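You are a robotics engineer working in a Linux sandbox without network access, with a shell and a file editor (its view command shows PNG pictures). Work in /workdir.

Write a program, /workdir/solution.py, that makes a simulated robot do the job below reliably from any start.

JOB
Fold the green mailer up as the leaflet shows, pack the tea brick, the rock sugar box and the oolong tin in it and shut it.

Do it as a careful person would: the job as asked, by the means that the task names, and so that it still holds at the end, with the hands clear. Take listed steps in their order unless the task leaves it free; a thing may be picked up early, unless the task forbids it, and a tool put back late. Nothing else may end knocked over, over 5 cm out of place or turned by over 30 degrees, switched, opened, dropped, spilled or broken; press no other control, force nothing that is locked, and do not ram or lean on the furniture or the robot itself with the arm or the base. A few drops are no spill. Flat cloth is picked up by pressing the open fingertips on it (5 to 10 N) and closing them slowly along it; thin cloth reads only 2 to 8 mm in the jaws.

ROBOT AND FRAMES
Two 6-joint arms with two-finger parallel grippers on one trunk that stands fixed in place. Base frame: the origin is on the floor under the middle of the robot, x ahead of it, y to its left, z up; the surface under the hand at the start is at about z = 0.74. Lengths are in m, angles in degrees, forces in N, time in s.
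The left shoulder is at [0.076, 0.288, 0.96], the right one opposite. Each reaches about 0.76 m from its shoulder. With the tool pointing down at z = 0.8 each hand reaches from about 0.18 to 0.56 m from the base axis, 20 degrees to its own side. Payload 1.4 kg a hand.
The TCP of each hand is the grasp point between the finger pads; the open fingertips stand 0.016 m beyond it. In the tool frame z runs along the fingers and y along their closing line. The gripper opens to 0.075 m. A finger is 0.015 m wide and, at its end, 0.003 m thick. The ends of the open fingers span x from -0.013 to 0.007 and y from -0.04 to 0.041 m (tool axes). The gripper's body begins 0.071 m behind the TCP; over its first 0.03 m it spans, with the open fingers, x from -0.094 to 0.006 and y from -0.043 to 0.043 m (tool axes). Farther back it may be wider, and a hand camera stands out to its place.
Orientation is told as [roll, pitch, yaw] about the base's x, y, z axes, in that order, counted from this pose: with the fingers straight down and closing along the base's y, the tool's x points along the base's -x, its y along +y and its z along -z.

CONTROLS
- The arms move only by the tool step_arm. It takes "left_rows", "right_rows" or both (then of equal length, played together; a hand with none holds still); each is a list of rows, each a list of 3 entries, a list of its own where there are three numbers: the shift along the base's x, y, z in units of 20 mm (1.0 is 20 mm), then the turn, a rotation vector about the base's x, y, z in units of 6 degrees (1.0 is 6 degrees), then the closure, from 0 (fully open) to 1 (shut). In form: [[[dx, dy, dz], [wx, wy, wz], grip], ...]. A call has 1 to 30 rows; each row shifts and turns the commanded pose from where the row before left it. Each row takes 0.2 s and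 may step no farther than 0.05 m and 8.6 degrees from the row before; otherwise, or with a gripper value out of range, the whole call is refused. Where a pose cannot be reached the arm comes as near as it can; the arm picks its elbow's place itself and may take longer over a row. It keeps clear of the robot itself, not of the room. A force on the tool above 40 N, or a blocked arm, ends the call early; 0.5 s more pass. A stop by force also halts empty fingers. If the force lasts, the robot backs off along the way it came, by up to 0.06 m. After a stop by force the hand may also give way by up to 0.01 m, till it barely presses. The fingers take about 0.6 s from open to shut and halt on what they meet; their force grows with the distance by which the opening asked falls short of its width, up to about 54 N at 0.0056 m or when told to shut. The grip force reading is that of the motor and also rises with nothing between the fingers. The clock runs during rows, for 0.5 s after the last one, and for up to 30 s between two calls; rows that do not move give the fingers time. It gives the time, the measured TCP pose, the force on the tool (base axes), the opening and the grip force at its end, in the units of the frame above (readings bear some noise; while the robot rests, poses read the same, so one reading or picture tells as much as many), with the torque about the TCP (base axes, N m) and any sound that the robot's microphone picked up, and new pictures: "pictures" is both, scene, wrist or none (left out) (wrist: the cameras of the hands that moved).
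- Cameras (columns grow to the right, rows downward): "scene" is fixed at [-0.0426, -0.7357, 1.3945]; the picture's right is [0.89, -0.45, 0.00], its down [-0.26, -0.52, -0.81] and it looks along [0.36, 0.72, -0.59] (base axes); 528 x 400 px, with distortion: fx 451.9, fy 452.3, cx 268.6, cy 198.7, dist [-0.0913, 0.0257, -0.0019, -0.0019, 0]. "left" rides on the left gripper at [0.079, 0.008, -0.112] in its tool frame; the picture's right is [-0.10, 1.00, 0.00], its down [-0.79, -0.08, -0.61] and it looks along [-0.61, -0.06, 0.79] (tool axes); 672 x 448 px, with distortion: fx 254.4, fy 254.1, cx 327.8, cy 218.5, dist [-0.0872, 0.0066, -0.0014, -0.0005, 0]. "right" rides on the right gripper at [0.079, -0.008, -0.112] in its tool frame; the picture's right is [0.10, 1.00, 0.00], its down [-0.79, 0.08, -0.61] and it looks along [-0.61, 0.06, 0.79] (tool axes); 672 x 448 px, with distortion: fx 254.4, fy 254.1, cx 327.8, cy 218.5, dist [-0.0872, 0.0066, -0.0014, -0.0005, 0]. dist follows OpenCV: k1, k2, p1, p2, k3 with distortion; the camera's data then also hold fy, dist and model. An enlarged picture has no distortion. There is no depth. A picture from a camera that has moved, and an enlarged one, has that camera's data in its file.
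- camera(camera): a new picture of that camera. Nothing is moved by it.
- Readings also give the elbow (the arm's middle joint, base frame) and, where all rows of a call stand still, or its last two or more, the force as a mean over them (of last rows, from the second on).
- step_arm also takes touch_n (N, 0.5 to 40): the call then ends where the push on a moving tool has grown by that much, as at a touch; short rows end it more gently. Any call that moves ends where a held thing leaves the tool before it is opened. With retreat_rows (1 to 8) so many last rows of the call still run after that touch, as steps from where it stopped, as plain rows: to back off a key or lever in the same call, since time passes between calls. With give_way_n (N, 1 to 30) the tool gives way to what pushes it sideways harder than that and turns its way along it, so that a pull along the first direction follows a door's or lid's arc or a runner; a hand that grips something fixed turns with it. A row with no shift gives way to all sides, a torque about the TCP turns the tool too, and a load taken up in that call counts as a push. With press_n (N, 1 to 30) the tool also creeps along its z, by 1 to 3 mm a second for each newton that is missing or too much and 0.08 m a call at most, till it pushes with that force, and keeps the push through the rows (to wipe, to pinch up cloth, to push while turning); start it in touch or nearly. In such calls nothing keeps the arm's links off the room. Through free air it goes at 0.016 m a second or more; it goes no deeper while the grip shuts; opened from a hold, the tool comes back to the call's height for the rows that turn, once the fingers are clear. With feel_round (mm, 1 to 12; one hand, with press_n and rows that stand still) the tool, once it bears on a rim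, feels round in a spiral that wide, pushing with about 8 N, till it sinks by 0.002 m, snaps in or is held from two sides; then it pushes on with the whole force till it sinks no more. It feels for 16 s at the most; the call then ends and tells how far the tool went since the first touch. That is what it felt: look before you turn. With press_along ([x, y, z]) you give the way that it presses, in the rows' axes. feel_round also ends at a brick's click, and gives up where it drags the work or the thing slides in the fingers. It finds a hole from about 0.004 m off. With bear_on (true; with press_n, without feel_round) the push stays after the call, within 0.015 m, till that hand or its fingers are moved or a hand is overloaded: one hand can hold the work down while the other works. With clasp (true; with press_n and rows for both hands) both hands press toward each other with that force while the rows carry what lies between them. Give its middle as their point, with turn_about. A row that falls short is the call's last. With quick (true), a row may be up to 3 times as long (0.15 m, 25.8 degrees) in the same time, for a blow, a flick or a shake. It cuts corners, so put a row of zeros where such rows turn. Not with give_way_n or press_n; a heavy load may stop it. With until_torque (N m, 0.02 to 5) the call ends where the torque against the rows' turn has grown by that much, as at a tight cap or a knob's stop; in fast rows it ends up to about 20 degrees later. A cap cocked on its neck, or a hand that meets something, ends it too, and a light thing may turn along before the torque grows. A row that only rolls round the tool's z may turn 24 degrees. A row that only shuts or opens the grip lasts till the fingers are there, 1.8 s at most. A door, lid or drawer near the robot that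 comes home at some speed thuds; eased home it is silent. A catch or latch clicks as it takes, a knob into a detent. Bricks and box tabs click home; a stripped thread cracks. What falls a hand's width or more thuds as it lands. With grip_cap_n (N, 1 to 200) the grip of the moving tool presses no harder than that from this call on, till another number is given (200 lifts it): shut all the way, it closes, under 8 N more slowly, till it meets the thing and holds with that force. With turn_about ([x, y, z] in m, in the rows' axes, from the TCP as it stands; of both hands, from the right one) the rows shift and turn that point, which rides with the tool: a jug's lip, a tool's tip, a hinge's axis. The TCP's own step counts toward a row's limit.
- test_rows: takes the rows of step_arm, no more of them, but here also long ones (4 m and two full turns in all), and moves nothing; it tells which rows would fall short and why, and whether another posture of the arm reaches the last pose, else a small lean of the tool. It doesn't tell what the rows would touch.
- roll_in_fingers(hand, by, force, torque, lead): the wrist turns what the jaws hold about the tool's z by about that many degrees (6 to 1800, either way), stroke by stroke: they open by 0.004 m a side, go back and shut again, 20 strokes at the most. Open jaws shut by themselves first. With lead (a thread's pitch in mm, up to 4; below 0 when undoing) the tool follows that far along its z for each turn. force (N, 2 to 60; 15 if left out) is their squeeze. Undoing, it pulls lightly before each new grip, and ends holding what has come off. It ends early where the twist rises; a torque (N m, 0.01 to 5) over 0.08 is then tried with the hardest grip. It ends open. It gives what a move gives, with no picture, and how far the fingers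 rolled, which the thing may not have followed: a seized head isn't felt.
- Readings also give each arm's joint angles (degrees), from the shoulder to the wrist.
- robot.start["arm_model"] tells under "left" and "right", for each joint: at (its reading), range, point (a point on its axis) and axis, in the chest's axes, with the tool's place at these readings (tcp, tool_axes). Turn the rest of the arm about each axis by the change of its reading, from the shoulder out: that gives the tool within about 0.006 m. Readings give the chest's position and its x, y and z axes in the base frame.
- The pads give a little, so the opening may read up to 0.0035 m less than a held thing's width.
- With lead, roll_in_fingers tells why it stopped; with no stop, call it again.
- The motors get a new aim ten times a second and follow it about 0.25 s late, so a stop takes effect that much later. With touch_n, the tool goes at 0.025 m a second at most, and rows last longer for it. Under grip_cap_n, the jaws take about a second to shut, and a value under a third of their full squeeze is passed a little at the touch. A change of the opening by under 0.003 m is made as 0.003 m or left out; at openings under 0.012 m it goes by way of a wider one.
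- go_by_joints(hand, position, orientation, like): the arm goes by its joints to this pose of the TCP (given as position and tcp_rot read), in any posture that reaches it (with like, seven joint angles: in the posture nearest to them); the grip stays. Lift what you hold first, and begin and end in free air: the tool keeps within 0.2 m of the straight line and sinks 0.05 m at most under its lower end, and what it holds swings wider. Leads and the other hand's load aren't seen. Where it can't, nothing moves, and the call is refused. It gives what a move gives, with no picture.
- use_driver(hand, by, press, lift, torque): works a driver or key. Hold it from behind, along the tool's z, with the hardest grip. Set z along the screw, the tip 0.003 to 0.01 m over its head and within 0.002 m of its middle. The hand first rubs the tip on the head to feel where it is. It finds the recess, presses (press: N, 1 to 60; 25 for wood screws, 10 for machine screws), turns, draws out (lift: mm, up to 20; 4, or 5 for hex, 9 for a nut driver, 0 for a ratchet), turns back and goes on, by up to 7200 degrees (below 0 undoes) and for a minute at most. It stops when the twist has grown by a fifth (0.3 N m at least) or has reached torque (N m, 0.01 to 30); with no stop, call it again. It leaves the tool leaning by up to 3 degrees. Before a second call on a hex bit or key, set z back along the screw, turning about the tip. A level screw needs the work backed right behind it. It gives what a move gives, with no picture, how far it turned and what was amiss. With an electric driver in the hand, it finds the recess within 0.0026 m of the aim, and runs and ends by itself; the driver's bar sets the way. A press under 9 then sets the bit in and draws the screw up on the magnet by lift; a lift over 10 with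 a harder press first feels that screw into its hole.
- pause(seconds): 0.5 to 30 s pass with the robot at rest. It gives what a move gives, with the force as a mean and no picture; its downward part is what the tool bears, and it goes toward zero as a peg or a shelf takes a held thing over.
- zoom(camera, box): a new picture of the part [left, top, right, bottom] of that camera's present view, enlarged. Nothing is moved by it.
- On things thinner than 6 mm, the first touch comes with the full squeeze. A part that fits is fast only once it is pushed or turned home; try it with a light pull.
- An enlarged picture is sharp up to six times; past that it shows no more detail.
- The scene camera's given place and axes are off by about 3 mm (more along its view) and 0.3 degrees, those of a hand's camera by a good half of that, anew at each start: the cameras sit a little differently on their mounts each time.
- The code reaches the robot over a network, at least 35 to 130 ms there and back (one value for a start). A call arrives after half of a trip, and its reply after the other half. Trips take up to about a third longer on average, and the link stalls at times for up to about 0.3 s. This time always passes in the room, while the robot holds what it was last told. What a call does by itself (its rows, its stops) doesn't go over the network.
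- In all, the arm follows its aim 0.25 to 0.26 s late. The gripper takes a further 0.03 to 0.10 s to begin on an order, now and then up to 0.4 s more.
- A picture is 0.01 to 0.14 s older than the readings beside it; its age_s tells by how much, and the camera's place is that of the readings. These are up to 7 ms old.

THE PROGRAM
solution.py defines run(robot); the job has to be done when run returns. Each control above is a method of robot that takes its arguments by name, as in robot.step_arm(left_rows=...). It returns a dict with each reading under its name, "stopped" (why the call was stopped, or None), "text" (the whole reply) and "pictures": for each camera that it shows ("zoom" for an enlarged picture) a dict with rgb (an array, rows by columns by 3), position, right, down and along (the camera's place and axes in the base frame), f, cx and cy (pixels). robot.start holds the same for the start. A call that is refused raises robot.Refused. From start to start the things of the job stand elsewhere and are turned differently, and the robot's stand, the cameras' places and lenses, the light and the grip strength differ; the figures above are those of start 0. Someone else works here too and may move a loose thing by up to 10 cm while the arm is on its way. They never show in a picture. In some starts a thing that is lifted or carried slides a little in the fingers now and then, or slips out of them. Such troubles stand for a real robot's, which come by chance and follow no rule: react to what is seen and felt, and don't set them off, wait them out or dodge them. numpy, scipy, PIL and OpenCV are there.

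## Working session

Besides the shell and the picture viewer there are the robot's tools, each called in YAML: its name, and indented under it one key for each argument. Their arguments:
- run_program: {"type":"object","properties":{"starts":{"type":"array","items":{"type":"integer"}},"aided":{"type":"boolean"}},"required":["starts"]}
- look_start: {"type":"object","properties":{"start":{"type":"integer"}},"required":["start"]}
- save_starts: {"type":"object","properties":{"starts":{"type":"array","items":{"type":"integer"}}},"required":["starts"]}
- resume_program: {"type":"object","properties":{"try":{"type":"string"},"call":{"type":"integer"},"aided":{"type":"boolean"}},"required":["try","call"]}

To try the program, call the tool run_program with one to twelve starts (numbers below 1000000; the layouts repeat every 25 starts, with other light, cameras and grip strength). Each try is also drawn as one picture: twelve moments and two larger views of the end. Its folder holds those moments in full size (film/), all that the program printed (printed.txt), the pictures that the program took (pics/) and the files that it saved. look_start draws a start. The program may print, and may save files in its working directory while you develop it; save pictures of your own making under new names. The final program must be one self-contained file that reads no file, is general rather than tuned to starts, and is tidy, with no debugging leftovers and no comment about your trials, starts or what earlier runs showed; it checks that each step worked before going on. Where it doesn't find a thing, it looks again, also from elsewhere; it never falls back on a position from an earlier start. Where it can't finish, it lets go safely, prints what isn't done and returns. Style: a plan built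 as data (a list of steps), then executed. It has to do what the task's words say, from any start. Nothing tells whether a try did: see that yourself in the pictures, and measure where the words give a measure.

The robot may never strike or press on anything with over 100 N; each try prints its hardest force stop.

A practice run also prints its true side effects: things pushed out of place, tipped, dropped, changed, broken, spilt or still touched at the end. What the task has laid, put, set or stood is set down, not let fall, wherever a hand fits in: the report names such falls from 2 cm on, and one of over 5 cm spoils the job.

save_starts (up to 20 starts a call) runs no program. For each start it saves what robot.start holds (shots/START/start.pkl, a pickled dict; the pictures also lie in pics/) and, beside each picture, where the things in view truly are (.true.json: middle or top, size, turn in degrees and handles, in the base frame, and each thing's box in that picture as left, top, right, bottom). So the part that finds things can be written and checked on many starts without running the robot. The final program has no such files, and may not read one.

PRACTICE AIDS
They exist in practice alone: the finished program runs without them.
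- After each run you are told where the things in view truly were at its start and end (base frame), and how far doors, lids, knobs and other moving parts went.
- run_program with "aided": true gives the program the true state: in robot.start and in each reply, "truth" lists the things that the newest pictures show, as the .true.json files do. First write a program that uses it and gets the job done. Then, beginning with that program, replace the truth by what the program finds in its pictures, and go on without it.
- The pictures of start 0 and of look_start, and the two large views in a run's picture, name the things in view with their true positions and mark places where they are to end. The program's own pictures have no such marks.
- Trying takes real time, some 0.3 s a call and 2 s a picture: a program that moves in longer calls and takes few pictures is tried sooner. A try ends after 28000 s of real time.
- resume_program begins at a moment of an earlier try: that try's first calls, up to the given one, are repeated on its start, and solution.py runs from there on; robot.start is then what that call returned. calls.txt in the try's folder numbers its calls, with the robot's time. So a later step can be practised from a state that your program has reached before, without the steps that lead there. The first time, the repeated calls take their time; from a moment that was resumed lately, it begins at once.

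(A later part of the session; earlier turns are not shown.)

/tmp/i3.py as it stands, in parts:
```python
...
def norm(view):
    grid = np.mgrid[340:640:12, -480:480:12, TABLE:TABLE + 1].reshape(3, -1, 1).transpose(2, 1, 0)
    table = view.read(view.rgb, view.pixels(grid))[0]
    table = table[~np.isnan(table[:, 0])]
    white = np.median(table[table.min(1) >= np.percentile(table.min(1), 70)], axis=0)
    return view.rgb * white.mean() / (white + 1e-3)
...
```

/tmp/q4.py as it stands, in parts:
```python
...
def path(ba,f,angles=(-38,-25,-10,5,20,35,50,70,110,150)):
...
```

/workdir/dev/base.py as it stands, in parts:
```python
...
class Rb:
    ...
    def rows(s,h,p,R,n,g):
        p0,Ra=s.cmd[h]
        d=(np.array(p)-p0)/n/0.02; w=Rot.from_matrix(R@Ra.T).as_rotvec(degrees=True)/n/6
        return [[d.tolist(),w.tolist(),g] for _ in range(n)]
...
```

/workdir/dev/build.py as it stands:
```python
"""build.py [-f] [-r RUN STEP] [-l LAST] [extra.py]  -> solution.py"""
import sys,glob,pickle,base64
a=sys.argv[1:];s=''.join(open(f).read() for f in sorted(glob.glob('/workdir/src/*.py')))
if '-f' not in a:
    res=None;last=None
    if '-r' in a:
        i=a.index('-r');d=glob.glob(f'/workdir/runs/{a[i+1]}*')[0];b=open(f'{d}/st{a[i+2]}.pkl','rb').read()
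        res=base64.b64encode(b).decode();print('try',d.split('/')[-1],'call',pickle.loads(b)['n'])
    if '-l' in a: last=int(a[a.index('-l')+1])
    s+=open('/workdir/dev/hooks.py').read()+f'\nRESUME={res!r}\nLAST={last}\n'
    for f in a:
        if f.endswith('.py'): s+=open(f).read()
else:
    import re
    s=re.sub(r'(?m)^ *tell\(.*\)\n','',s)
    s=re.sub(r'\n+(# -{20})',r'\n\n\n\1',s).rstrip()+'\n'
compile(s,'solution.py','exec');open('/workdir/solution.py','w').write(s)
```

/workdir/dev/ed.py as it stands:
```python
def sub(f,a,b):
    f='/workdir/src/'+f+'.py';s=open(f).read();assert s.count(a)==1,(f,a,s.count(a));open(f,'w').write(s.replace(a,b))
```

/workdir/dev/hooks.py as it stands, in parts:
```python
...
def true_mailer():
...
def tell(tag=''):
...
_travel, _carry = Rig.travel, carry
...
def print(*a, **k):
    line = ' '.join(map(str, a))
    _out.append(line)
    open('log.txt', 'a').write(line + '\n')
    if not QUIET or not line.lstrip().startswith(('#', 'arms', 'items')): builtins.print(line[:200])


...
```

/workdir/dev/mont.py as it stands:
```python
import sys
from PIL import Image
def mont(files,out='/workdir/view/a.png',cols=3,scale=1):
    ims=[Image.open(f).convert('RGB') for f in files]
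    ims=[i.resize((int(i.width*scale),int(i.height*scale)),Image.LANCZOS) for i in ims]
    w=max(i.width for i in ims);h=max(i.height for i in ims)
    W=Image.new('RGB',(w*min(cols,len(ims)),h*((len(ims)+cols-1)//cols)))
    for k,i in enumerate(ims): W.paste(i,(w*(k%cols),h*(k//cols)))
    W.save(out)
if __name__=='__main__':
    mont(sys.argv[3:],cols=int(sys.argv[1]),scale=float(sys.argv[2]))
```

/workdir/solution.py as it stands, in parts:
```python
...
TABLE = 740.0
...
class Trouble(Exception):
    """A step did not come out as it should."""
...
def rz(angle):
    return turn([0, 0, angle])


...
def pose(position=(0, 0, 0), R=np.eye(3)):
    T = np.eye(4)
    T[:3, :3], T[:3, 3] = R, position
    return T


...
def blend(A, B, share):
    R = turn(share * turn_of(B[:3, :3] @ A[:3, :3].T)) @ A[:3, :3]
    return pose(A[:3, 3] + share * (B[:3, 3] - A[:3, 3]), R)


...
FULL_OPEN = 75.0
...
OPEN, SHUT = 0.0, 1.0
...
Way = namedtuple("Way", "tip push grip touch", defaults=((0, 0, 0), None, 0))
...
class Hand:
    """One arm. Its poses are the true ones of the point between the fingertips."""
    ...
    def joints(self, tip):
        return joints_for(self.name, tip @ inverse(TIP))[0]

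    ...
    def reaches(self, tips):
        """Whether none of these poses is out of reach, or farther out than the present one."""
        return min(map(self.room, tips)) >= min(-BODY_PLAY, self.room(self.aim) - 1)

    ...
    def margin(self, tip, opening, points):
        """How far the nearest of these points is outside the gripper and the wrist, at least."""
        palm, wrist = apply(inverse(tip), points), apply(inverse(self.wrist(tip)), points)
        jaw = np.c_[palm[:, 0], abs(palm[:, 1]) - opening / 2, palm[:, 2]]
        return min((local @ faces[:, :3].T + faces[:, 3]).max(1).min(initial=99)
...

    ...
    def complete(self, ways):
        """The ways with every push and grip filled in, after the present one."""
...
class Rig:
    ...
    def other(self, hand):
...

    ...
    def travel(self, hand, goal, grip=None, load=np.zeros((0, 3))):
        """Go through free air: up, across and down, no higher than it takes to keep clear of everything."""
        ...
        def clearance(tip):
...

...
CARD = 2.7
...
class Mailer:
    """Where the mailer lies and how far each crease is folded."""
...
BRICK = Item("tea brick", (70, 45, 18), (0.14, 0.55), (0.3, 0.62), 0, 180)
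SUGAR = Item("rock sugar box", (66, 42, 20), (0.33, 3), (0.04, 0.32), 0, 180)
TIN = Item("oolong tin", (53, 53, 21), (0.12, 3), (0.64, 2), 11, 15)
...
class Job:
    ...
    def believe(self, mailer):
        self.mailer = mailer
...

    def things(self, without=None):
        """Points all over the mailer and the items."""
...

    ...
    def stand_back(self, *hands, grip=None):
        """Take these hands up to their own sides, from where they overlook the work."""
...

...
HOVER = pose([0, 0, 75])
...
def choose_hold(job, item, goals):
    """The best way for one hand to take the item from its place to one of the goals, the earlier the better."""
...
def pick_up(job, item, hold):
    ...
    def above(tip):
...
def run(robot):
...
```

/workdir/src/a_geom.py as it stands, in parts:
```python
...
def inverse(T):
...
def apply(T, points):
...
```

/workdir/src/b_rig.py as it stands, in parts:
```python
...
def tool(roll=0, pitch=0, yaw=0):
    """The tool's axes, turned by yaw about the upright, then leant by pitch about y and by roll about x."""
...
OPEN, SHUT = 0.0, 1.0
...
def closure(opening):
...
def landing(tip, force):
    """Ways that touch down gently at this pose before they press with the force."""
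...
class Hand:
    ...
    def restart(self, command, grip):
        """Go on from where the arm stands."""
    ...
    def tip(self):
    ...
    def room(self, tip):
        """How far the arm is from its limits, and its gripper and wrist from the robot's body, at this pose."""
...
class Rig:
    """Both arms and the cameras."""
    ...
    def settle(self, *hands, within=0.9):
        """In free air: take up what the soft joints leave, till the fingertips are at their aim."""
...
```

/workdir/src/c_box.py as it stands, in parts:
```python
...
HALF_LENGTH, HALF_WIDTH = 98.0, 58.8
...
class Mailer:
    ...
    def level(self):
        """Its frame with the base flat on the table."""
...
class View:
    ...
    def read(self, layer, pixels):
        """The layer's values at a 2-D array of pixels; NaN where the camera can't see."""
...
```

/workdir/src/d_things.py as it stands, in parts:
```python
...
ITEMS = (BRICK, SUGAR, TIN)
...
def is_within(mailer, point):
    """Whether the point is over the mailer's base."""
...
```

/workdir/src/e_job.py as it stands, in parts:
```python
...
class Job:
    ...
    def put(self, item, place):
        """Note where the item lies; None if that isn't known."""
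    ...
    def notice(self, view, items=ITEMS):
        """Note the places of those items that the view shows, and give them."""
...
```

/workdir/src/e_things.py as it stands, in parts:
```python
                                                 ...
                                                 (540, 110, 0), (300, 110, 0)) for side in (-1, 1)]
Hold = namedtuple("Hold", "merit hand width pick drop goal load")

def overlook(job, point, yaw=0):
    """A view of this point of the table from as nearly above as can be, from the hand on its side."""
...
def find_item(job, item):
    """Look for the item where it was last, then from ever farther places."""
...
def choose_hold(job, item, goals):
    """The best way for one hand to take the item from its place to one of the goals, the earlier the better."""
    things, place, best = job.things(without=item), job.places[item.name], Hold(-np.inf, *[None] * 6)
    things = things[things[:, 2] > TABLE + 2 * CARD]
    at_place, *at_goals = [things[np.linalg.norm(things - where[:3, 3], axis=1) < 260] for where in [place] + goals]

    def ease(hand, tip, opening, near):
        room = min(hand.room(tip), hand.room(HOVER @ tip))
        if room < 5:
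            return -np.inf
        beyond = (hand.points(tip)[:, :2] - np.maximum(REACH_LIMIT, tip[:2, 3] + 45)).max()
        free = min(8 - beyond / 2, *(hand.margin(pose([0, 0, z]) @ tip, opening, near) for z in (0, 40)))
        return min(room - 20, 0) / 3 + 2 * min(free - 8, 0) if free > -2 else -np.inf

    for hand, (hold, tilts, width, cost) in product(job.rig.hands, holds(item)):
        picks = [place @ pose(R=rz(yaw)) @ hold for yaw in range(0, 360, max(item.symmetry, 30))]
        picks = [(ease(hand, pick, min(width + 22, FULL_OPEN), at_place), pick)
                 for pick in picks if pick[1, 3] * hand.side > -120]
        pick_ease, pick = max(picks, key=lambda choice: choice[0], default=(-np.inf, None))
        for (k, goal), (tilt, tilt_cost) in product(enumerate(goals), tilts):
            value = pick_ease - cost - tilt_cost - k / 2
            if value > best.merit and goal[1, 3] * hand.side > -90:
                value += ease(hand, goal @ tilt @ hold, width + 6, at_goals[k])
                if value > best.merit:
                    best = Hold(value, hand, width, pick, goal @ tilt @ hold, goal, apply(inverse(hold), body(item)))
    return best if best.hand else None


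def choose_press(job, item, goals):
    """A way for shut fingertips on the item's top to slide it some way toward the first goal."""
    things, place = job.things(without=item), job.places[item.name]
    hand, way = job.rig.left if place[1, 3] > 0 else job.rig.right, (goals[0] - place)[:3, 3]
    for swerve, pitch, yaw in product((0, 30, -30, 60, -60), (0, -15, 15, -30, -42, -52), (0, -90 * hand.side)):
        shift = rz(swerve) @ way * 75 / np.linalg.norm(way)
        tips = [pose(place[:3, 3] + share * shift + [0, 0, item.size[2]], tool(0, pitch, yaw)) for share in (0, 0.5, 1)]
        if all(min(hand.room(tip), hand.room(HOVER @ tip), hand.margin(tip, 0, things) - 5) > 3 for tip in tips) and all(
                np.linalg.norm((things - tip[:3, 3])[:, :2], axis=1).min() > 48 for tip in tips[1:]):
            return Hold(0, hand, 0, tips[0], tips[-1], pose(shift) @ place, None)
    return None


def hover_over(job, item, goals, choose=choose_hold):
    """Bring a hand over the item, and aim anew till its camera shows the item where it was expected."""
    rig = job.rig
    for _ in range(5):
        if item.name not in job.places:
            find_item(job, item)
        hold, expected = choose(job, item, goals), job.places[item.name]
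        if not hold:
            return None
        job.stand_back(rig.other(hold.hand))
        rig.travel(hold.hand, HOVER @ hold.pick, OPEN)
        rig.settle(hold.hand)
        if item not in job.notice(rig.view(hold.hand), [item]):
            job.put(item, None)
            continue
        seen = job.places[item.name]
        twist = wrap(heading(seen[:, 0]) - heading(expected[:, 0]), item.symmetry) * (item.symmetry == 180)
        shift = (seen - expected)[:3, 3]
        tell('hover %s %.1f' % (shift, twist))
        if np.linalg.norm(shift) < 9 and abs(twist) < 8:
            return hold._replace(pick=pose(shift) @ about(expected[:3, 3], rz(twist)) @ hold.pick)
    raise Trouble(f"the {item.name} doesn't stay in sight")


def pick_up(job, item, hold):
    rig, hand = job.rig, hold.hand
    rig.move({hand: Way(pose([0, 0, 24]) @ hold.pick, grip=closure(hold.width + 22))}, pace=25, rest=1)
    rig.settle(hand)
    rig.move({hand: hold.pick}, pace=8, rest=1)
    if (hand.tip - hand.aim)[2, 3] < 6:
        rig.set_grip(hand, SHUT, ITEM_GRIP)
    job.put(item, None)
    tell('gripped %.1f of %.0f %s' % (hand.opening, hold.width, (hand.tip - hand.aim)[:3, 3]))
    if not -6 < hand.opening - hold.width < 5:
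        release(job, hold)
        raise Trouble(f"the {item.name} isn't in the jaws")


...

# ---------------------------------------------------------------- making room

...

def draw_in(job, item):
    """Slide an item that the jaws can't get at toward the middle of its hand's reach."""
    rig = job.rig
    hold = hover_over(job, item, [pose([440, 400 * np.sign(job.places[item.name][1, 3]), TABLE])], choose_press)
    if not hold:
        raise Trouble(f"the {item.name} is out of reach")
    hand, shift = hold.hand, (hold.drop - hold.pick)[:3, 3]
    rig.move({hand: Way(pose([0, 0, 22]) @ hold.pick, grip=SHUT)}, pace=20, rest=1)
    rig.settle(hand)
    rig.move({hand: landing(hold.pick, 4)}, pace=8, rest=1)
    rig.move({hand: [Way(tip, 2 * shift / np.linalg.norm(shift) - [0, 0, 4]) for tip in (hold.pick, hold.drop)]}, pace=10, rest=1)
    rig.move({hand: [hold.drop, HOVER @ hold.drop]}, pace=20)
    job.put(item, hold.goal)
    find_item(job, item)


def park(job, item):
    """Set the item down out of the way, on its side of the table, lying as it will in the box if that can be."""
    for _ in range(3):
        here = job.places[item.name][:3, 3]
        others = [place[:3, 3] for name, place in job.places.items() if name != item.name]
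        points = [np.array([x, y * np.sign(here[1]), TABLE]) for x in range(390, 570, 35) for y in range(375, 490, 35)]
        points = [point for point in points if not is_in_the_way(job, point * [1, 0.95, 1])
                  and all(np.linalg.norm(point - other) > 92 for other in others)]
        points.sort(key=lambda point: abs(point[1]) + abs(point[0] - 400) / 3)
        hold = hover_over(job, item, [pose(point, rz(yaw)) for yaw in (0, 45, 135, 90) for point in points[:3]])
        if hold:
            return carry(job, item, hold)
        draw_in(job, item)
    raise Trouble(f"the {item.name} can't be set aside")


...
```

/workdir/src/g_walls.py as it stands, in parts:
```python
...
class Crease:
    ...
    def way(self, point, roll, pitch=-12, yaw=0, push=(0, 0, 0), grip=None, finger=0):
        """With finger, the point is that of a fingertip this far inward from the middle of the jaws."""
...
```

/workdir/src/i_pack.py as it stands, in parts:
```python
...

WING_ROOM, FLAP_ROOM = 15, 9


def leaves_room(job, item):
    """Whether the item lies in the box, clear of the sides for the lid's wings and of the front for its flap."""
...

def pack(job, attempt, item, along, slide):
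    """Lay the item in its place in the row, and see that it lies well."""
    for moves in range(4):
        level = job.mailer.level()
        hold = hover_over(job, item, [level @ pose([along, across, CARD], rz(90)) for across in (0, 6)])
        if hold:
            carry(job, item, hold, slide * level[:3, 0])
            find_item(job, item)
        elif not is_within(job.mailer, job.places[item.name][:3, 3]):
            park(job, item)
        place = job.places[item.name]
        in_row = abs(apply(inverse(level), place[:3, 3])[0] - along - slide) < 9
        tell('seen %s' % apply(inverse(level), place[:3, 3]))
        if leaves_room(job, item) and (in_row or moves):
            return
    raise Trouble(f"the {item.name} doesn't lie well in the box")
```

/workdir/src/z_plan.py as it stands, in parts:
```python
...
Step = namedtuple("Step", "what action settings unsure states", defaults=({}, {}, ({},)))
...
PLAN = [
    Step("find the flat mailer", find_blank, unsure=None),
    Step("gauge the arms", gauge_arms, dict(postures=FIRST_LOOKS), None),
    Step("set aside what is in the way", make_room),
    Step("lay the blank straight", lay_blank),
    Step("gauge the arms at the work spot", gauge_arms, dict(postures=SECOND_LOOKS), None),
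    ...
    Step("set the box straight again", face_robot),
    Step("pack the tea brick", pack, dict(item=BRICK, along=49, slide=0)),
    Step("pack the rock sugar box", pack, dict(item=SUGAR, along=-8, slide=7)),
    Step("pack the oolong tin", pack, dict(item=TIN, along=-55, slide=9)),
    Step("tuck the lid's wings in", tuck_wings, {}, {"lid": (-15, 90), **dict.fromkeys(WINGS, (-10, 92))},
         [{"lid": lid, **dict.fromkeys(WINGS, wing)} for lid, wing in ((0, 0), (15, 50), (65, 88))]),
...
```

```bash
cd /workdir; python3 - <<'E'
import sys; sys.path.insert(0,'dev')
from ed import sub
sub('z_plan', '''Step = namedtuple("Step", "what action settings unsure states", defaults=({}, {}, ({},)))
TRIES = 3
''', '''Step = namedtuple("Step", "what action settings unsure states tries", defaults=({}, {}, ({},), 3))
CARRYING_TRIES = 9     # a thing that has slipped or been moved is simply taken again
''')
sub('z_plan', 'make_room),', 'make_room, tries=CARRYING_TRIES),')
sub('z_plan', 'along=49, slide=0)),', 'along=49, slide=0), tries=CARRYING_TRIES),')
sub('z_plan', 'along=-8, slide=7)),', 'along=-8, slide=7), tries=CARRYING_TRIES),')
sub('z_plan', 'along=-55, slide=9)),', 'along=-55, slide=9), tries=CARRYING_TRIES),')
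sub('z_plan', 'range(TRIES)', 'range(step.tries)')
E
cat > /tmp/v.py <<'E'
QUIET=False
PLAN[:]=[s._replace(tries=1) for s in PLAN]
E
cat > dev/slip.py <<'E'

# emulated slips (dev only): open the jaws somewhere on the way into the box
import random
SLIP = dict(left={}, at=None, hand=None, item=None)
_send, _carry2, _pack = Rig.send, carry, pack
RNG = random.Random()


def slip_send(self, rows, options):
    h = SLIP['hand']
    if SLIP['at'] is not None and h in rows[0] and h.way.grip == SHUT and 30 < h.opening < 60 and rows[0][h][1] == SHUT:
        L = inverse(JOB.mailer.level())
        for k, row in enumerate(rows):
            p = apply(L, row[h][0][:3, 3])
            if abs(p[0]) < SLIP['at'] and abs(p[1]) < 90 and p[2] > 40:
                SLIP['at'] = None
                g = closure(h.opening + 4)
                rest = [{h: (r[h][0], g)} for r in (rows[k + 1:] + rows[-1:] * 2)[:2]]
                _send(self, (rows[:k + 1] + rest)[-30:], dict(options, grip_cap_n=200))
                h.restart(h.reading, SHUT)
                _send(self, [{h: (h.reading, SHUT)}] * 4, {})
                print(f'#{SPY.n} SLIP {SLIP["item"].name} at', p)
                return 'emulated: the held thing left the tool'
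    return _send(self, rows, options)


def carry(job, item, hold, *a, **k):
    if is_within(job.mailer, hold.goal[:3, 3]) and not is_within(job.mailer, hold.pick[:3, 3]) and SLIP['left'].setdefault(item.name, 2):
        SLIP['left'][item.name] -= 1
        SLIP.update(at=RNG.uniform(62, 165), hand=hold.hand, item=item)
    try:
        _carry2(job, item, hold, *a, **k)
    finally:
        SLIP['at'] = None


def slip_pack(job, attempt, **k):
    if attempt:
        t = SPY.T.get(k['item'].name)
        print(f"landed {k['item'].name}", apply(inverse(true_mailer().level()), np.array(t['centre']) * 1e3), 'tilt', t.get('tilt'), 'fresh' * (k['item'].name in SPY.fresh))
    return _pack(job, attempt, **k)


Rig.send = slip_send
PLAN[:] = [s._replace(action=slip_pack, tries=5) if s.action is _pack else s for s in PLAN]
E
python3 dev/build.py -r 078_start107 19 -l 22 dev/slip.py /tmp/q.py
```

```text
try 078_start107 call 449
```

```bash
cd /workdir; python3 dev/build.py -r 078_start107 19 -l 22 dev/slip.py
```

```text
try 078_start107 call 449
```

resume_program:
  try: "078_start107"
  call: 449
  aided: true

```text
start 107: the program ran to its end; ended at 1246 s after 95 calls; force stops 0; side effects: gift brick was dropped, not set down; gift sugar was dropped, not set down; tea brick was let fall 18 cm into its place; rock sugar box was let fall 24 cm into its place; picture: runs/080_start107/film.png
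truly, at the start (base frame, m): green mailer middle [0.363, 0.063, 0.741], turned -88.0 degrees; tea brick middle [0.432, -0.21, 0.749], turned -64.0 degrees; green mailer inside top [0.367, 0.063, 0.743], turned -88.0 degrees; rock sugar box middle [0.558, -0.197, 0.75], turned 8.0 degrees; oolong tin middle [0.446, 0.309, 0.75], turned -52.0 degrees; green mailer right inner wall middle [0.371, -0.128, 0.741], turned to 0.0 degrees (shut 90.0, open 0.0); green mailer front wall middle [0.275, 0.06, 0.741], turned to 0.0 degrees (shut 90.0, open 0.0); green mailer right wall top middle [0.369, -0.096, 0.741], turned to 0.0 degrees (shut 90.0, open 0.0); green mailer left front ear middle [0.271, 0.18, 0.741], turned to -0.0 degrees (shut 90.0, open 0.0); green mailer left outer wall middle [0.357, 0.191, 0.741], turned to -0.0 degrees (shut 90.0, open 0.0); green mailer right outer wall middle [0.368, -0.064, 0.741], turned to -0.0 degrees (shut 90.0, open 0.0); green mailer left wall top middle [0.356, 0.223, 0.741], turned to 0.0 degrees (shut 90.0, open 0.0); green mailer right front ear middle [0.281, -0.061, 0.741], turned to -0.0 degrees (shut 90.0, open 0.0); green mailer left inner wall middle [0.354, 0.255, 0.741], turned to 0.0 degrees (shut 90.0, open 0.0); green mailer left back ear middle [0.444, 0.188, 0.741], turned to 0.0 degrees (shut 90.0, open 0.0); green mailer back wall middle [0.451, 0.067, 0.741], turned to -0.0 degrees (shut 90.0, open 0.0)
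truly, at the end (base frame, m): green mailer middle [0.442, -0.004, 0.741], turned -90.0 degrees; tea brick middle [0.442, -0.058, 0.752], turned -4.0 degrees; green mailer inside top [0.446, -0.004, 0.743], turned -90.0 degrees; rock sugar box middle [0.456, -0.073, 0.771], turned 0.0 degrees; oolong tin middle [0.407, 0.371, 0.75], turned -149.0 degrees; green mailer right lid wing middle [0.501, -0.113, 0.858], turned to 0.1 degrees (shut 90.0, open 0.0); green mailer left lid wing middle [0.503, 0.104, 0.858], turned to 0.0 degrees (shut 90.0, open 0.0); green mailer right wall top middle [0.441, -0.1, 0.799], turned to 92.2 degrees (shut 90.0, open 0.0); green mailer left wall top middle [0.442, 0.091, 0.799], turned to 92.9 degrees (shut 90.0, open 0.0); green mailer right outer wall middle [0.441, -0.103, 0.771], turned to 89.5 degrees (shut 90.0, open 0.0); green mailer left outer wall middle [0.442, 0.094, 0.771], turned to 89.5 degrees (shut 90.0, open 0.0); green mailer right inner wall middle [0.441, -0.096, 0.771], turned to 87.1 degrees (shut 90.0, open 0.0); green mailer left inner wall middle [0.442, 0.087, 0.771], turned to 86.4 degrees (shut 90.0, open 0.0); green mailer tuck flap middle [0.504, -0.005, 0.94], turned to -0.0 degrees (shut 90.0, open 0.0); green mailer lid middle [0.502, -0.005, 0.857], turned to -0.3 degrees (shut 90.0, open 0.0); green mailer front wall middle [0.383, -0.004, 0.77], turned to 90.1 degrees (shut 90.0, open 0.0)
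truly, parts that move: green mailer right inner wall turns from 90 (shut) to 0 (open) degrees: 0 at the start, 0 to 110.6 on the way, 87.1 at the end; green mailer front wall turns from 90 (shut) to 0 (open) degrees: 0 at the start, 0 to 157 on the way, 90.1 at the end; green mailer right wall top turns from 90 (shut) to 0 (open) degrees: 0 at the start, 0 to 98.9 on the way, 92.2 at the end; green mailer left front ear turns from 90 (shut) to 0 (open) degrees: -0 at the start, -64.5 to 164.1 on the way, 89.5 at the end; green mailer left outer wall turns from 90 (shut) to 0 (open) degrees: -0 at the start, -0 to 90.5 on the way, 89.5 at the end; green mailer right outer wall turns from 90 (shut) to 0 (open) degrees: -0 at the start, -0 to 90.5 on the way, 89.5 at the end; green mailer left wall top turns from 90 (shut) to 0 (open) degrees: 0 at the start, 0 to 99.1 on the way, 92.9 at the end; green mailer right front ear turns from 90 (shut) to 0 (open) degrees: -0 at the start, -64.5 to 159.6 on the way, 89.5 at the end
pack the tea brick: the arm stopped: emulated: the held thing left the tool
landed tea brick [181.4 -20.8  44. ] tilt 13 
pack the rock sugar box: the arm stopped: emulated: the held thing left the tool
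landed rock sugar box [69. 14. 31.] tilt 0 fresh
pack the rock sugar box: the rock sugar box doesn't lie well in the box
landed rock sugar box [69. 14. 31.] tilt 0 fresh
pack the rock sugar box: the rock sugar box doesn't lie well in the box
landed rock sugar box [69. 14. 31.] tilt 0 fresh
pack the rock sugar box: the rock sugar box doesn't lie well in the box
landed rock sugar box [69. 14. 31.] tilt 0 fresh
pack the rock sugar box: the rock sugar box doesn't lie well in the box
FAILED at 20 pack the rock sugar box
END fr=90 ba=89 LFE=90 LBE=90 LW=90 LT=93 LI=86 RFE=90 RBE=90 RW=90 RT=92 RI=87
```

```bash
cd /workdir; grep -v "^landed\|^pack" runs/080_start107/log.txt | cut -c1-140 | head -24; cat dev/mock.py | head -40
```

```text
#455 hover [-1.2  1.8  0. ] -0.1 T@442,-4,-91 fr=90 ba=89 LFE=90 LBE=90 LW=90 LT=93 LI=86 RFE=90 RBE=90 RW=90 RT=92 RI=87
#461 gripped 44.8 of 45 [-2.3  0.8 -1.1] T@442,-4,-91
  #464 heard: thud
#465 SLIP tea brick at [ 76.5  -0.3 228.6]
#474 look s487 m0.27 d [-17.2   0.5] 0.5 
#487 seen [49.7 -2.3  2.7] T@442,-4,-91
#487 [19] pack the tea brick (1s) @425,-4,-91 | T@442,-4,-91
   items 
#492 hover [-4.6  0.5  0. ] -0.1 T@442,-4,-91
#495 gripped 41.0 of 42 [-0.2  0.4 -0.2] T@442,-4,-91
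  #498 heard: thud
#499 SLIP rock sugar box at [ 57.8   6.9 300.4]
#507 look s493 m0.25 d [-17.2  -0. ] -0.3 
#521 seen [62.8 21.3  2.7] T@442,-4,-90
#521 seen [62.8 21.3  2.7] T@442,-4,-90
#521 seen [62.8 21.3  2.7] T@442,-4,-90
#521 seen [62.8 21.3  2.7] T@442,-4,-90
#528 look s522 m0.23 d [-17.    1.3] -0.4 
#528 seen [64.  21.2  2.7] T@442,-4,-90
#528 seen [64.  21.2  2.7] T@442,-4,-90
#528 seen [64.  21.2  2.7] T@442,-4,-90
#528 seen [64.  21.2  2.7] T@442,-4,-90
#535 look s513 m0.24 d [-16.7   1.5] -0.4 
#535 seen [64.3 20.8  2.7] T@442,-4,-90
"""mock.py K : run solution.py on a perfect kinematic robot with drawn pictures (no physics)."""
import sys,pickle,os,json,glob,numpy as np
from scipy.spatial.transform import Rotation as Rot
import runpy
NS=runpy.run_path('/workdir/solution.py');globals().update({k:v for k,v in NS.items() if not k.startswith('__')});run.__globals__['MOCK']=True
class Mock:
    class Refused(Exception): pass
    def __init__(s,k):
        s.start=pickle.load(open(f'/workdir/shots/{k}/start.pkl','rb'));s.H={h:Hand(h,s.start) for h in HANDS}
        s.T={h:s.H[h].reading for h in HANDS};s.g={h:0 for h in HANDS};s.rows=0;s.pics=0
        s.things={x['name']:x for f in glob.glob(f'/workdir/shots/{k}/pics/*.true.json') for x in json.load(open(f))['things']}
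        if RESUME:
            for h,d in zip(HANDS,pickle.loads(base64.b64decode(RESUME))['hands']): s.T[h]=d['command'];s.g[h]=d['way'][2]
    def rep(s):
        r={'stopped':None,'text':''}
        for h in HANDS:
            r[h+'_position']=s.T[h][:3,3]/1e3;r[h+'_tcp_rot']=Rot.from_matrix(s.T[h][:3,:3]@DOWN).as_euler('xyz',degrees=True)
            r[h+'_gripper_width']=max(.075*(1-s.g[h]),.002);r[h+'_ft_force']=np.zeros(3)
        return r
    def step_arm(s,**k):
        for i in range(30):
            for h in HANDS:
                R=k.get(h+'_rows',[])
                if i<len(R):
                    d,w,s.g[h]=R[i];s.rows+=1
                    if np.linalg.norm(d)>2.5 or np.linalg.norm(w)*6>8.6: print('ROW TOO LONG',h,i,R[i])
                    s.T[h]=pose(s.T[h][:3,3]+20*np.array(d),turn(6*np.array(w))@s.T[h][:3,:3])
                    if joints_for(h,s.T[h])[1]<-1: print('LIMIT',h,joints_for(h,s.T[h]))
            d=np.linalg.norm(apply(s.T['left'],[-44,0,-120])-apply(s.T['right'],[-44,0,-120]))
            if CHECK and i<len(k.get('left_rows',k.get('right_rows'))): s.check()
            if d<135 and i<len(k.get('left_rows',k.get('right_rows'))): print('CLOSE %.0f'%d,end=' ')
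        return s.rep()
    def camera(s,camera):
        s.pics+=1;c=dict(s.start['pictures'][camera])
        if camera!='scene':
            W=s.T[camera]@s.H[camera].eye;c.update(position=W[:3,3]/1e3,right=W[:3,0],down=W[:3,1],along=W[:3,2])
        if DRAW:
            g=s.things['green mailer'];m=Mailer(pose([g['centre'][0]*1e3,g['centre'][1]*1e3,TABLE],rz(g['yaw'])))
            v=View(c,camera_pose(c),(1,1));im=np.full(c['rgb'].shape,170,np.uint8)
            for p,F in zip(PANELS,m.frames()):
```

```bash
cd /workdir; python3 - <<'E'
import sys; sys.path.insert(0,'dev')
from ed import sub
sub('b_rig', '''load=np.zeros((0, 3))):
        """Go through free air: up, across and down, no higher than it takes to keep clear of everything."""''',
'''load=np.zeros((0, 3)), berth=28):
        """Go through free air: up, across and down, no higher than it takes to give everything this berth."""''')
sub('b_rig', "[clearance(hand.aim) - 4, 28, clearance(goal) - 4]).clip(max=28)", "[clearance(hand.aim) - 4, berth, clearance(goal) - 4]).clip(max=berth)")
sub('b_rig', "wanted = np.minimum(28, ", "wanted = np.minimum(berth, ")
sub('b_rig', "max(routes)[0] < -14:", "max(routes)[0] < -berth / 2:")
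sub('e_things', '''    pick_up(job, item, hold)
    try:''', '''    def ferry(tip):
        rise = (tip - hand.aim)[2, 3]
        if rise > 20:
            rig.move({hand: pose([0, 0, rise]) @ hand.aim}, pace=15)
        rig.travel(hand, tip, load=hold.load, berth=14)

    pick_up(job, item, hold)
    try:''')
sub('e_things', '''            rig.travel(hand, beside, load=hold.load)
        rig.travel(hand, above(hold.drop), load=hold.load)
''', '''            ferry(beside)
        ferry(above(hold.drop))
''')
sub('e_things', '''            rig.travel(hand, above(hold.pick), load=hold.load)
''', '''            ferry(above(hold.pick))
''')
E
cat > /tmp/low.py <<'E'
import sys,glob,pickle,numpy as np,subprocess
subprocess.run('python3 dev/build.py',shell=True)
import runpy
NS=runpy.run_path('/workdir/solution.py');G=NS['run'].__globals__ if False else NS
globals().update({k:v for k,v in NS.items() if not k.startswith('__')})
def load(f):
    st=pickle.load(open(f,'rb'))
    job=Job.__new__(Job); rig=job.rig=Rig.__new__(Rig); rig.hands=[Hand.__new__(Hand) for _ in range(2)]; rig.left,rig.right=rig.hands; rig.clicks=0
    vars(job).update(st['job']); job.mailer=Mailer(np.eye(4)); vars(job.mailer).update(st['mailer'])
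    for h,d in zip(rig.hands,st['hands']): vars(h).update(d,way=Way(*d['way']))
    job.believe(job.mailer); rig.trace=[]
    def move(paths,**k):
        for h,w in paths.items():
            ws=h.complete(w)
            for a,b in zip(ws,ws[1:]):
                tips=[blend(a.tip,b.tip,s) for s in np.linspace(0,1,4)]
                if not h.reaches(tips): raise Trouble('reach')
                rig.trace+=[(h,t) for t in tips]
            h.way=ws[-1]; h.q=h.joints(h.aim)-h.offset
            h.opening=rig.width if h.way.grip==SHUT else FULL_OPEN*(1-h.way.grip)
    rig.move=move; rig.width=0
    return job
_carry.__globals__['tell']=lambda *a:None
if __name__=='__main__':
  for f in sorted(glob.glob('runs/078*/st19.pkl')):
    job=load(f); out=[]
    for item,along,slide in ((BRICK,49,0),(SUGAR,-8,7),(TIN,-55,9)):
        level=job.mailer.level()
        hold=choose_hold(job,item,[level@pose([along,a,CARD],rz(90)) for a in (0,6)])
        job.stand_back(job.rig.other(hold.hand)); _travel(job.rig,hold.hand,HOVER@hold.pick,OPEN)
        job.rig.width=hold.width; job.rig.trace=[]; things=job.things(without=item); things=things[things[:,2]>TABLE+6]
        Rig.travel=_travel
        _carry(job,item,hold,slide*level[:3,0])
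        tr=[t for h,t in job.rig.trace][:-8]
        out.append('z%.0f m%.0f'%(max(apply(t,hold.load)[:,2].min() for t in tr)-TABLE,min(hold.hand.margin(t,hold.width,things) for t in tr)))
    print(f[5:17],out)
E
sed -i 's/^def load(f):/Rig.travel=_travel\ndef load(f):/' /tmp/low.py; python3 /tmp/low.py
```

```text
078_start100 ['z83 m13', 'z138 m3', 'z83 m5']
078_start104 ['z83 m12', 'z86 m3', 'z83 m5']
078_start106 ['z83 m9', 'z139 m3', 'z83 m5']
078_start107 ['z83 m12', 'z138 m3', 'z83 m5']
078_start108 ['z83 m9', 'z85 m3', 'z83 m6']
078_start110 ['z83 m9', 'z138 m3', 'z83 m5']
078_start112 ['z83 m11', 'z138 m3', 'z83 m5']
078_start120 ['z83 m12', 'z138 m3', 'z83 m5']
078_start2/s ['z83 m9', 'z139 m3', 'z83 m5']Traceback (most recent call last):
  File "/tmp/low.py", line 31, in <module>
    job.stand_back(job.rig.other(hold.hand)); _travel(job.rig,hold.hand,HOVER@hold.pick,OPEN)
                                 ^^^^^^^^^
AttributeError: 'NoneType' object has no attribute 'hand'
```

```bash
cd /workdir; python3 - <<'E'
import sys; sys.path.insert(0,'dev')
from ed import sub
sub('e_things', '''        beside = pose([-25, hand.side * (HALF_LENGTH + 85) + (job.mailer.pose - hold.drop)[1, 3], 30]) @ hold.drop
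        if is_within(job.mailer, hold.goal[:3, 3]) and (hold.pick - beside)[1, 3] * hand.side > 40:
            ferry(beside)
        ferry(above(hold.drop))
''', '''        beside = pose([-25, hand.side * (HALF_LENGTH + 85) + (job.mailer.pose - hold.drop)[1, 3], 30]) @ hold.drop
        to_box = is_within(job.mailer, hold.goal[:3, 3])
        if to_box and (hold.pick - beside)[1, 3] * hand.side > 40:
            ferry(beside)
        ferry(pose([-15 * to_box, 0, 0]) @ above(hold.drop))     # clear of the open lid
        rig.move({hand: above(hold.drop)})
''')
E
sed -i 's/^        job.stand_back(job.rig.other(hold.hand)); /        if not hold: continue\n&/' /tmp/low.py; sed -i "s#runs/078\*/st19#runs/07[48]*/st19#" /tmp/low.py; python3 /tmp/low.py
```

```text
074_start11/ ['z133 m3', 'z85 m6']
074_start12/ ['z83 m6']
074_start16/ ['z83 m6']
074_start17/ ['z133 m3', 'z83 m6']
074_start19/ ['z81 m2', 'z83 m5']
074_start21/ ['z81 m-1', 'z83 m5']
074_start22/ ['z81 m2', 'z83 m5']
074_start23/ ['z83 m5']
074_start9/s ['z83 m7']
078_start100 ['z83 m13', 'z85 m3', 'z83 m5']
078_start104 ['z83 m12', 'z85 m3', 'z83 m5']
078_start106 ['z83 m9', 'z85 m3', 'z83 m5']
078_start107 ['z83 m12', 'z85 m3', 'z83 m5']
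078_start108 ['z82 m9', 'z84 m3', 'z83 m6']
078_start110 ['z82 m9', 'z85 m3', 'z83 m5']
078_start112 ['z83 m11', 'z84 m3', 'z83 m5']
078_start120 ['z83 m12', 'z85 m3', 'z83 m5']
078_start2/s ['z83 m9', 'z85 m3', 'z82 m5']
078_start24/ ['z84 m15', 'z83 m5']
```

```bash
cd /workdir; python3 - <<'E'
import sys; sys.path.insert(0,'dev')
from ed import sub
sub('e_things', '"merit hand width pick drop goal load")', '"merit hand width opening pick drop goal load")')
sub('e_things', 'Hold(-np.inf, *[None] * 6)', 'Hold(-np.inf, *[None] * 7)')
sub('e_things', '''    def ease(hand, tip, opening, near):
''', '''    def ease(hand, tip, near, opening, hovering):
''')
sub('e_things', '''        free = min(8 - beyond / 2, *(hand.margin(pose([0, 0, z]) @ tip, opening, near) for z in (0, 40)))
''', '''        stages = [(tip, opening), (pose([0, 0, 40]) @ tip, opening)] + hovering * [(HOVER @ tip, FULL_OPEN)]
        free = min(8 - beyond / 2, *(hand.margin(*stage, near) for stage in stages))
''')
sub('e_things', '''        picks = [(ease(hand, pick, min(width + 22, FULL_OPEN), at_place), pick)
                 for pick in picks if''', '''        opening = min(width + (12 if is_within(job.mailer, place[:3, 3]) else 22), FULL_OPEN)
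        picks = [(ease(hand, pick, at_place, opening, True), pick) for pick in picks if''')
sub('e_things', 'ease(hand, goal @ tilt @ hold, width + 6, at_goals[k])', 'ease(hand, goal @ tilt @ hold, at_goals[k], width + 6, False)')
sub('e_things', 'Hold(value, hand, width, pick,', 'Hold(value, hand, width, opening, pick,')
sub('e_things', 'grip=closure(hold.width + 22))', 'grip=closure(hold.opening))')
s=open('src/e_things.py').read()
a=s.index('def choose_press'); b=s.index('def hover_over')
s=s[:a]+'''def choose_press(job, item, goals):
    """A way for shut fingertips on the item's top to slide it some way toward the first goal."""
    things, place = job.things(without=item), job.places[item.name]
    hand, way = job.rig.left if place[1, 3] > 0 else job.rig.right, (goals[0] - place)[:3, 3]
    boxed = is_within(job.mailer, place[:3, 3])
    things = things[things[:, 2] > TABLE + 30 * boxed]

    def is_free(tip):
        return min(hand.room(tip), hand.room(HOVER @ tip), hand.margin(tip, 0, things) - 5,
                   hand.margin(HOVER @ tip, FULL_OPEN, things)) > 3

    for swerve, pitch, yaw in product((0, 30, -30, 60, -60), (0, -15, 15, -30, -42, -52), (0, -90, 90)):
        shift = rz(swerve) @ way * 75 / max(np.linalg.norm(way), 75)
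        tips = [pose(place[:3, 3] + share * shift + [0, 0, item.size[2]], tool(0, pitch, yaw * hand.side))
                for share in (0, 0.5, 1)]
        apart = boxed or all(np.linalg.norm((things - tip[:3, 3])[:, :2], axis=1).min() > 48 for tip in tips[1:])
        if apart and all(map(is_free, tips)):
            return Hold(0, hand, 0, 0, tips[0], tips[-1], pose(shift) @ place, None)
    return None


'''+s[b:]
a=s.index('def draw_in'); b=s.index('def park')
s=s[:a]+s[b:]
a=s.index('# ---------------------------------------------------------------- making room')
s=s[:a]+'''def slide_toward(job, item, goal):
    """Slide an item that the jaws can't get at, with fingertips on its top. Gives whether a hand could do so."""
    rig = job.rig
    hold = hover_over(job, item, [goal], choose_press)
    if not hold:
        return False
    hand, shift = hold.hand, (hold.drop - hold.pick)[:3, 3]
    pull = 2 * shift / (np.linalg.norm(shift) + 1) - [0, 0, 4]
    rig.move({hand: Way(pose([0, 0, 45]) @ hold.pick, grip=SHUT)}, pace=20, rest=2)
    rig.settle(hand)
    rig.move({hand: landing(hold.pick, 4)}, pace=8, rest=1)
    rig.move({hand: [Way(hold.pick, pull), Way(hold.drop, pull)]}, pace=10, rest=1)
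    rig.move({hand: [hold.drop, HOVER @ hold.drop]}, pace=20)
    job.put(item, hold.goal)
    find_item(job, item)
    return True


'''+s[a:]
s=s.replace('''        draw_in(job, item)
''','''        if not slide_toward(job, item, pose([440, 400 * np.sign(here[1]), TABLE])):
            break
''')
open('src/e_things.py','w').write(s)
s=open('src/i_pack.py').read()
a=s.index('def pack')
s=s[:a]+'''def in_box(job, along, across=0):
    return job.mailer.level() @ pose([along, across, CARD], rz(90))


def pack(job, attempt, item):
    """Lay the item in its place in the row, and see that it lies well. If it has fallen in, it is laid anew."""
    along, slide = ROW[item]
    for moves in range(5):
        hold = hover_over(job, item, [in_box(job, along), in_box(job, along, 6)])
        if hold:
            carry(job, item, hold, slide * job.mailer.level()[:3, 0])
            find_item(job, item)
        elif is_within(job.mailer, job.places[item.name][:3, 3]):
            slide_toward(job, item, in_box(job, (along + slide + item.size[1] / 2 + WING_ROOM - HALF_LENGTH) / 2))
        else:
            park(job, item)
        off_row = apply(inverse(job.mailer.level()), job.places[item.name][:3, 3])[0] - along - slide
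        tell('seen %.1f' % off_row)
        if leaves_room(job, item) and (hold and abs(off_row) < 9 or moves > 1):
            return
    raise Trouble(f"the {item.name} doesn't lie well in the box")


def check_row(job, attempt):
    """Look whether laying one item has pushed another into the lid's way, and put that right."""
    for item in job.notice(overlook(job, job.mailer.pose[:3, 3])):
        if not is_within(job.mailer, job.places[item.name][:3, 3]):
            pack(job, attempt, item)
        elif not leaves_room(job, item):
            slide_toward(job, item, in_box(job, sum(ROW[item])))
'''
s=s.replace('WING_ROOM, FLAP_ROOM = 15, 9\n','''WING_ROOM, FLAP_ROOM = 15, 9
ROW = {BRICK: (49, 0), SUGAR: (-8, 7), TIN: (-55, 9)}     # where along the box each is set down, and how far it is slid on
''')
open('src/i_pack.py','w').write(s)
s=open('src/z_plan.py').read()
a=s.index('    Step("pack the tea brick"'); b=s.index('''    Step("tuck the lid's wings in"''')
s=s[:a]+'''    *[Step(f"pack the {item.name}", pack, dict(item=item), tries=CARRYING_TRIES) for item in ITEMS],
    Step("see that all three leave room for the lid", check_row, tries=CARRYING_TRIES),
'''+s[b:]
open('src/z_plan.py','w').write(s)
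E
sed -i 's/(BRICK,49,0)/(BRICK,49,0)/; s#runs/07\[48\]\*/st19#runs/078*/st19#' /tmp/low.py; python3 /tmp/low.py; python3 dev/build.py -f; python3 dev/unused.py
python3 - <<'E'
s=open('/workdir/dev/slip.py').read()
s=s.replace('''    if attempt:
        t = SPY''','''    if attempt:
        overlook(job, job.mailer.pose[:3, 3] + [0, 60 if k['item'] is TIN else -60, 0])
        t = SPY''').replace('RNG.uniform(62, 165)','RNG.uniform(*SLIP_AT)')+'SLIP_AT = (60, 150)\n'
open('/workdir/dev/slip.py','w').write(s)
E
echo "SLIP_AT=(70,90)" > /tmp/s.py; python3 dev/build.py -r 078_start107 19 -l 23 dev/slip.py /tmp/s.py
```

```text
078_start100 ['z83 m13', 'z85 m3', 'z83 m5']
078_start104 ['z83 m12', 'z85 m3', 'z83 m5']
078_start106 ['z83 m9', 'z85 m3', 'z83 m5']
078_start107 ['z83 m12', 'z85 m3', 'z83 m5']
078_start108 ['z82 m9', 'z84 m3', 'z83 m6']
078_start110 ['z82 m9', 'z85 m3', 'z83 m5']
078_start112 ['z83 m11', 'z84 m3', 'z83 m5']
078_start120 ['z83 m12', 'z85 m3', 'z83 m5']
078_start2/s ['z83 m9', 'z85 m3', 'z82 m5']
078_start24/ ['z84 m15', 'z83 m5']
unused def run
undefined set()
lines 2137 longest 130 0
try 078_start107 call 449
```

resume_program:
  try: "078_start107"
  call: 449
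  aided: true

```text
start 107: the program ran to its end; ended at 1630 s after 279 calls; force stops 0; side effects: gift brick was dropped, not set down; tea brick was let fall 8 cm into its place; picture: runs/081_start107/film.png
truly, at the start (base frame, m): green mailer middle [0.363, 0.063, 0.741], turned -88.0 degrees; tea brick middle [0.432, -0.21, 0.749], turned -64.0 degrees; green mailer inside top [0.367, 0.063, 0.743], turned -88.0 degrees; rock sugar box middle [0.558, -0.197, 0.75], turned 8.0 degrees; oolong tin middle [0.446, 0.309, 0.75], turned -52.0 degrees; green mailer right inner wall middle [0.371, -0.128, 0.741], turned to 0.0 degrees (shut 90.0, open 0.0); green mailer front wall middle [0.275, 0.06, 0.741], turned to 0.0 degrees (shut 90.0, open 0.0); green mailer right wall top middle [0.369, -0.096, 0.741], turned to 0.0 degrees (shut 90.0, open 0.0); green mailer left front ear middle [0.271, 0.18, 0.741], turned to -0.0 degrees (shut 90.0, open 0.0); green mailer left outer wall middle [0.357, 0.191, 0.741], turned to -0.0 degrees (shut 90.0, open 0.0); green mailer right outer wall middle [0.368, -0.064, 0.741], turned to -0.0 degrees (shut 90.0, open 0.0); green mailer left wall top middle [0.356, 0.223, 0.741], turned to 0.0 degrees (shut 90.0, open 0.0); green mailer right front ear middle [0.281, -0.061, 0.741], turned to -0.0 degrees (shut 90.0, open 0.0); green mailer left inner wall middle [0.354, 0.255, 0.741], turned to 0.0 degrees (shut 90.0, open 0.0); green mailer left back ear middle [0.444, 0.188, 0.741], turned to 0.0 degrees (shut 90.0, open 0.0); green mailer back wall middle [0.451, 0.067, 0.741], turned to -0.0 degrees (shut 90.0, open 0.0)
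truly, at the end (base frame, m): green mailer middle [0.442, -0.002, 0.741], turned -91.0 degrees; tea brick middle [0.433, -0.049, 0.752], turned 1.0 degrees; green mailer inside top [0.446, -0.003, 0.743], turned -91.0 degrees; rock sugar box middle [0.511, -0.374, 0.75], turned 0.0 degrees; oolong tin middle [0.407, 0.371, 0.75], turned -149.0 degrees; green mailer tuck flap middle [0.504, -0.003, 0.94], turned to -0.0 degrees (shut 90.0, open 0.0); green mailer lid middle [0.503, -0.003, 0.857], turned to -0.3 degrees (shut 90.0, open 0.0); green mailer right lid wing middle [0.501, -0.112, 0.858], turned to 0.1 degrees (shut 90.0, open 0.0); green mailer right wall top middle [0.441, -0.098, 0.799], turned to 92.2 degrees (shut 90.0, open 0.0); green mailer right inner wall middle [0.441, -0.094, 0.771], turned to 87.0 degrees (shut 90.0, open 0.0); green mailer front wall middle [0.383, -0.002, 0.77], turned to 90.1 degrees (shut 90.0, open 0.0); green mailer right outer wall middle [0.441, -0.101, 0.771], turned to 89.5 degrees (shut 90.0, open 0.0); green mailer back wall middle [0.501, -0.003, 0.771], turned to 89.3 degrees (shut 90.0, open 0.0); green mailer left wall top middle [0.443, 0.093, 0.799], turned to 92.9 degrees (shut 90.0, open 0.0); green mailer left lid wing middle [0.504, 0.105, 0.858], turned to 0.0 degrees (shut 90.0, open 0.0); green mailer left inner wall middle [0.443, 0.089, 0.771], turned to 86.4 degrees (shut 90.0, open 0.0)
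truly, parts that move: green mailer right inner wall turns from 90 (shut) to 0 (open) degrees: 0 at the start, 0 to 87 on the way, 87 at the end; green mailer front wall turns from 90 (shut) to 0 (open) degrees: 0 at the start, 0 to 90.1 on the way, 90.1 at the end; green mailer right wall top turns from 90 (shut) to 0 (open) degrees: 0 at the start, 0 to 92.3 on the way, 92.2 at the end; green mailer left front ear turns from 90 (shut) to 0 (open) degrees: -0 at the start, -0 to 89.5 on the way, 89.5 at the end; green mailer left outer wall turns from 90 (shut) to 0 (open) degrees: -0 at the start, -0 to 89.5 on the way, 89.5 at the end; green mailer right outer wall turns from 90 (shut) to 0 (open) degrees: -0 at the start, -0 to 89.5 on the way, 89.5 at the end; green mailer left wall top turns from 90 (shut) to 0 (open) degrees: 0 at the start, 0 to 92.9 on the way, 92.9 at the end; green mailer right front ear turns from 90 (shut) to 0 (open) degrees: -0 at the start, -0 to -0 on the way, -0 at the end
pack the tea brick: the arm stopped: emulated: the held thing left the tool
landed tea brick [47.1 -8.2 12. ] tilt 180 fresh
pack the tea brick: the tea brick doesn't stay in sight
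landed tea brick [47.1 -8.2 12. ] tilt 180 fresh
pack the tea brick: the tea brick doesn't stay in sight
landed tea brick [47.1 -8.2 12. ] tilt 180 fresh
pack the tea brick: the tea brick doesn't stay in sight
landed tea brick [47.1 -8.2 12. ] tilt 180 fresh
pack the tea brick: the tea brick doesn't stay in sight
FAILED at 19 pack the tea brick
END fr=90 ba=89 LFE=90 LBE=90 LW=90 LT=93 LI=86 RFE=90 RBE=90 RW=90 RT=92 RI=87
```

```bash
cd /workdir; grep -v "^landed\|^pack" runs/081_start107/log.txt | cut -c1-120 | head -8; ls runs/081_start107/pics/*.png | sed -n 1,16p | xargs -n1 basename | tr '\n' ' '; F=$(ls runs/081_start107/pics/*right.png | sed -n 4,7p); echo $F; python3 dev/mont.py 2 0.8 $F
```

```text
#454 hover [-1.3  1.8  0. ] 0.2 T@442,-4,-91 fr=90 ba=89 LFE=90 LBE=90 LW=90 LT=93 LI=86 RFE=90 RBE=90 RW=90 RT=92 RI=87
#459 gripped 44.8 of 45 [-1.   0.5 -1.1] T@442,-4,-91
#464 SLIP tea brick at [ 63.5  -8.5 118.2]
#473 look s490 m0.27 d [-16.6  -0. ] 0.4 
#542 look s511 m0.25 d [-16.9   1.3] 0.3 
#599 look s516 m0.24 d [-16.6   0.7] 0.3 
#662 look s498 m0.26 d [-16.5   0.6] 0.3 
#728 [19] pack the tea brick (12s) @426,-1,-91 | T@442,-2,-91
512_right.png 529_left.png 530_right.png 531_scene.png 533_right.png 535_right.png 537_right.png 539_right.png 540_right.png 542_right.png 544_right.png 546_right.png 551_right.png 553_right.png 555_right.png 557_right.png runs/081_start107/pics/535_right.png runs/081_start107/pics/537_right.png runs/081_start107/pics/539_right.png runs/081_start107/pics/540_right.png
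```

View /workdir/view/a.png

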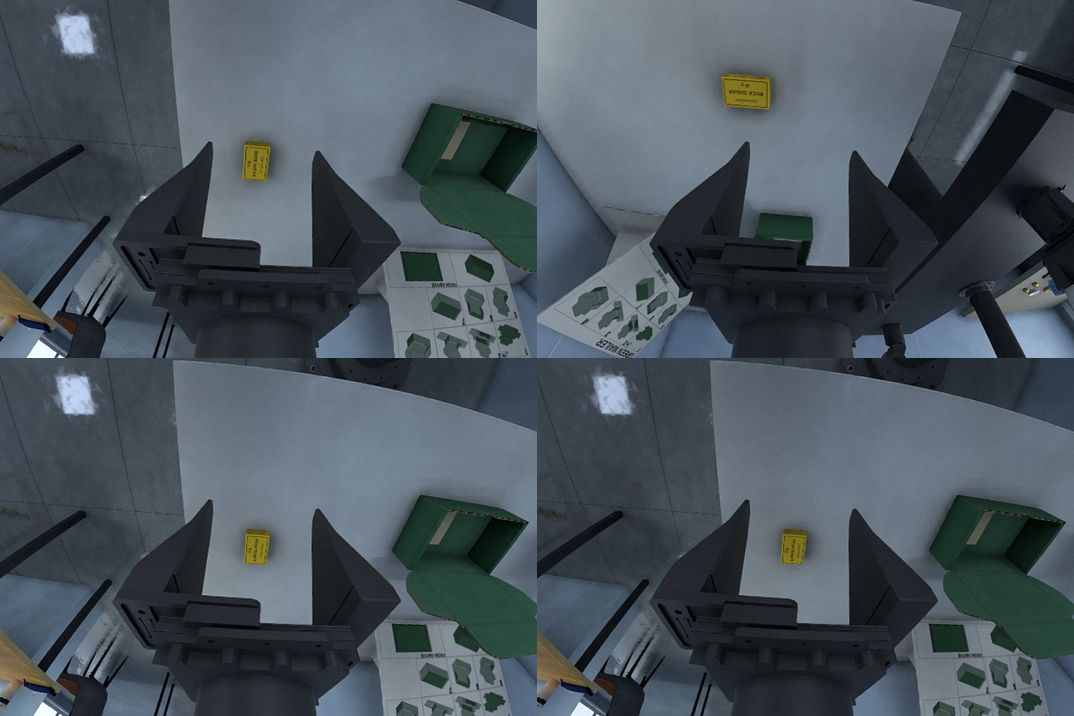

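```bash
cd /workdir; ls runs/081_start107/pics/*.png | sed -n 14,34p | xargs -n1 basename | tr '\n' ' '; F=$(ls runs/081_start107/pics/*.png | sed -n '16,21p'); python3 dev/mont.py 3 0.62 $F
```

```text
553_right.png 555_right.png 557_right.png 563_right.png 565_right.png 567_right.png 569_right.png 572_right.png 574_right.png 576_right.png 578_right.png 583_right.png 585_right.png 587_right.png 589_right.png 593_right.png 600_left.png 601_right.png 602_scene.png 604_right.png 606_right.png 
```

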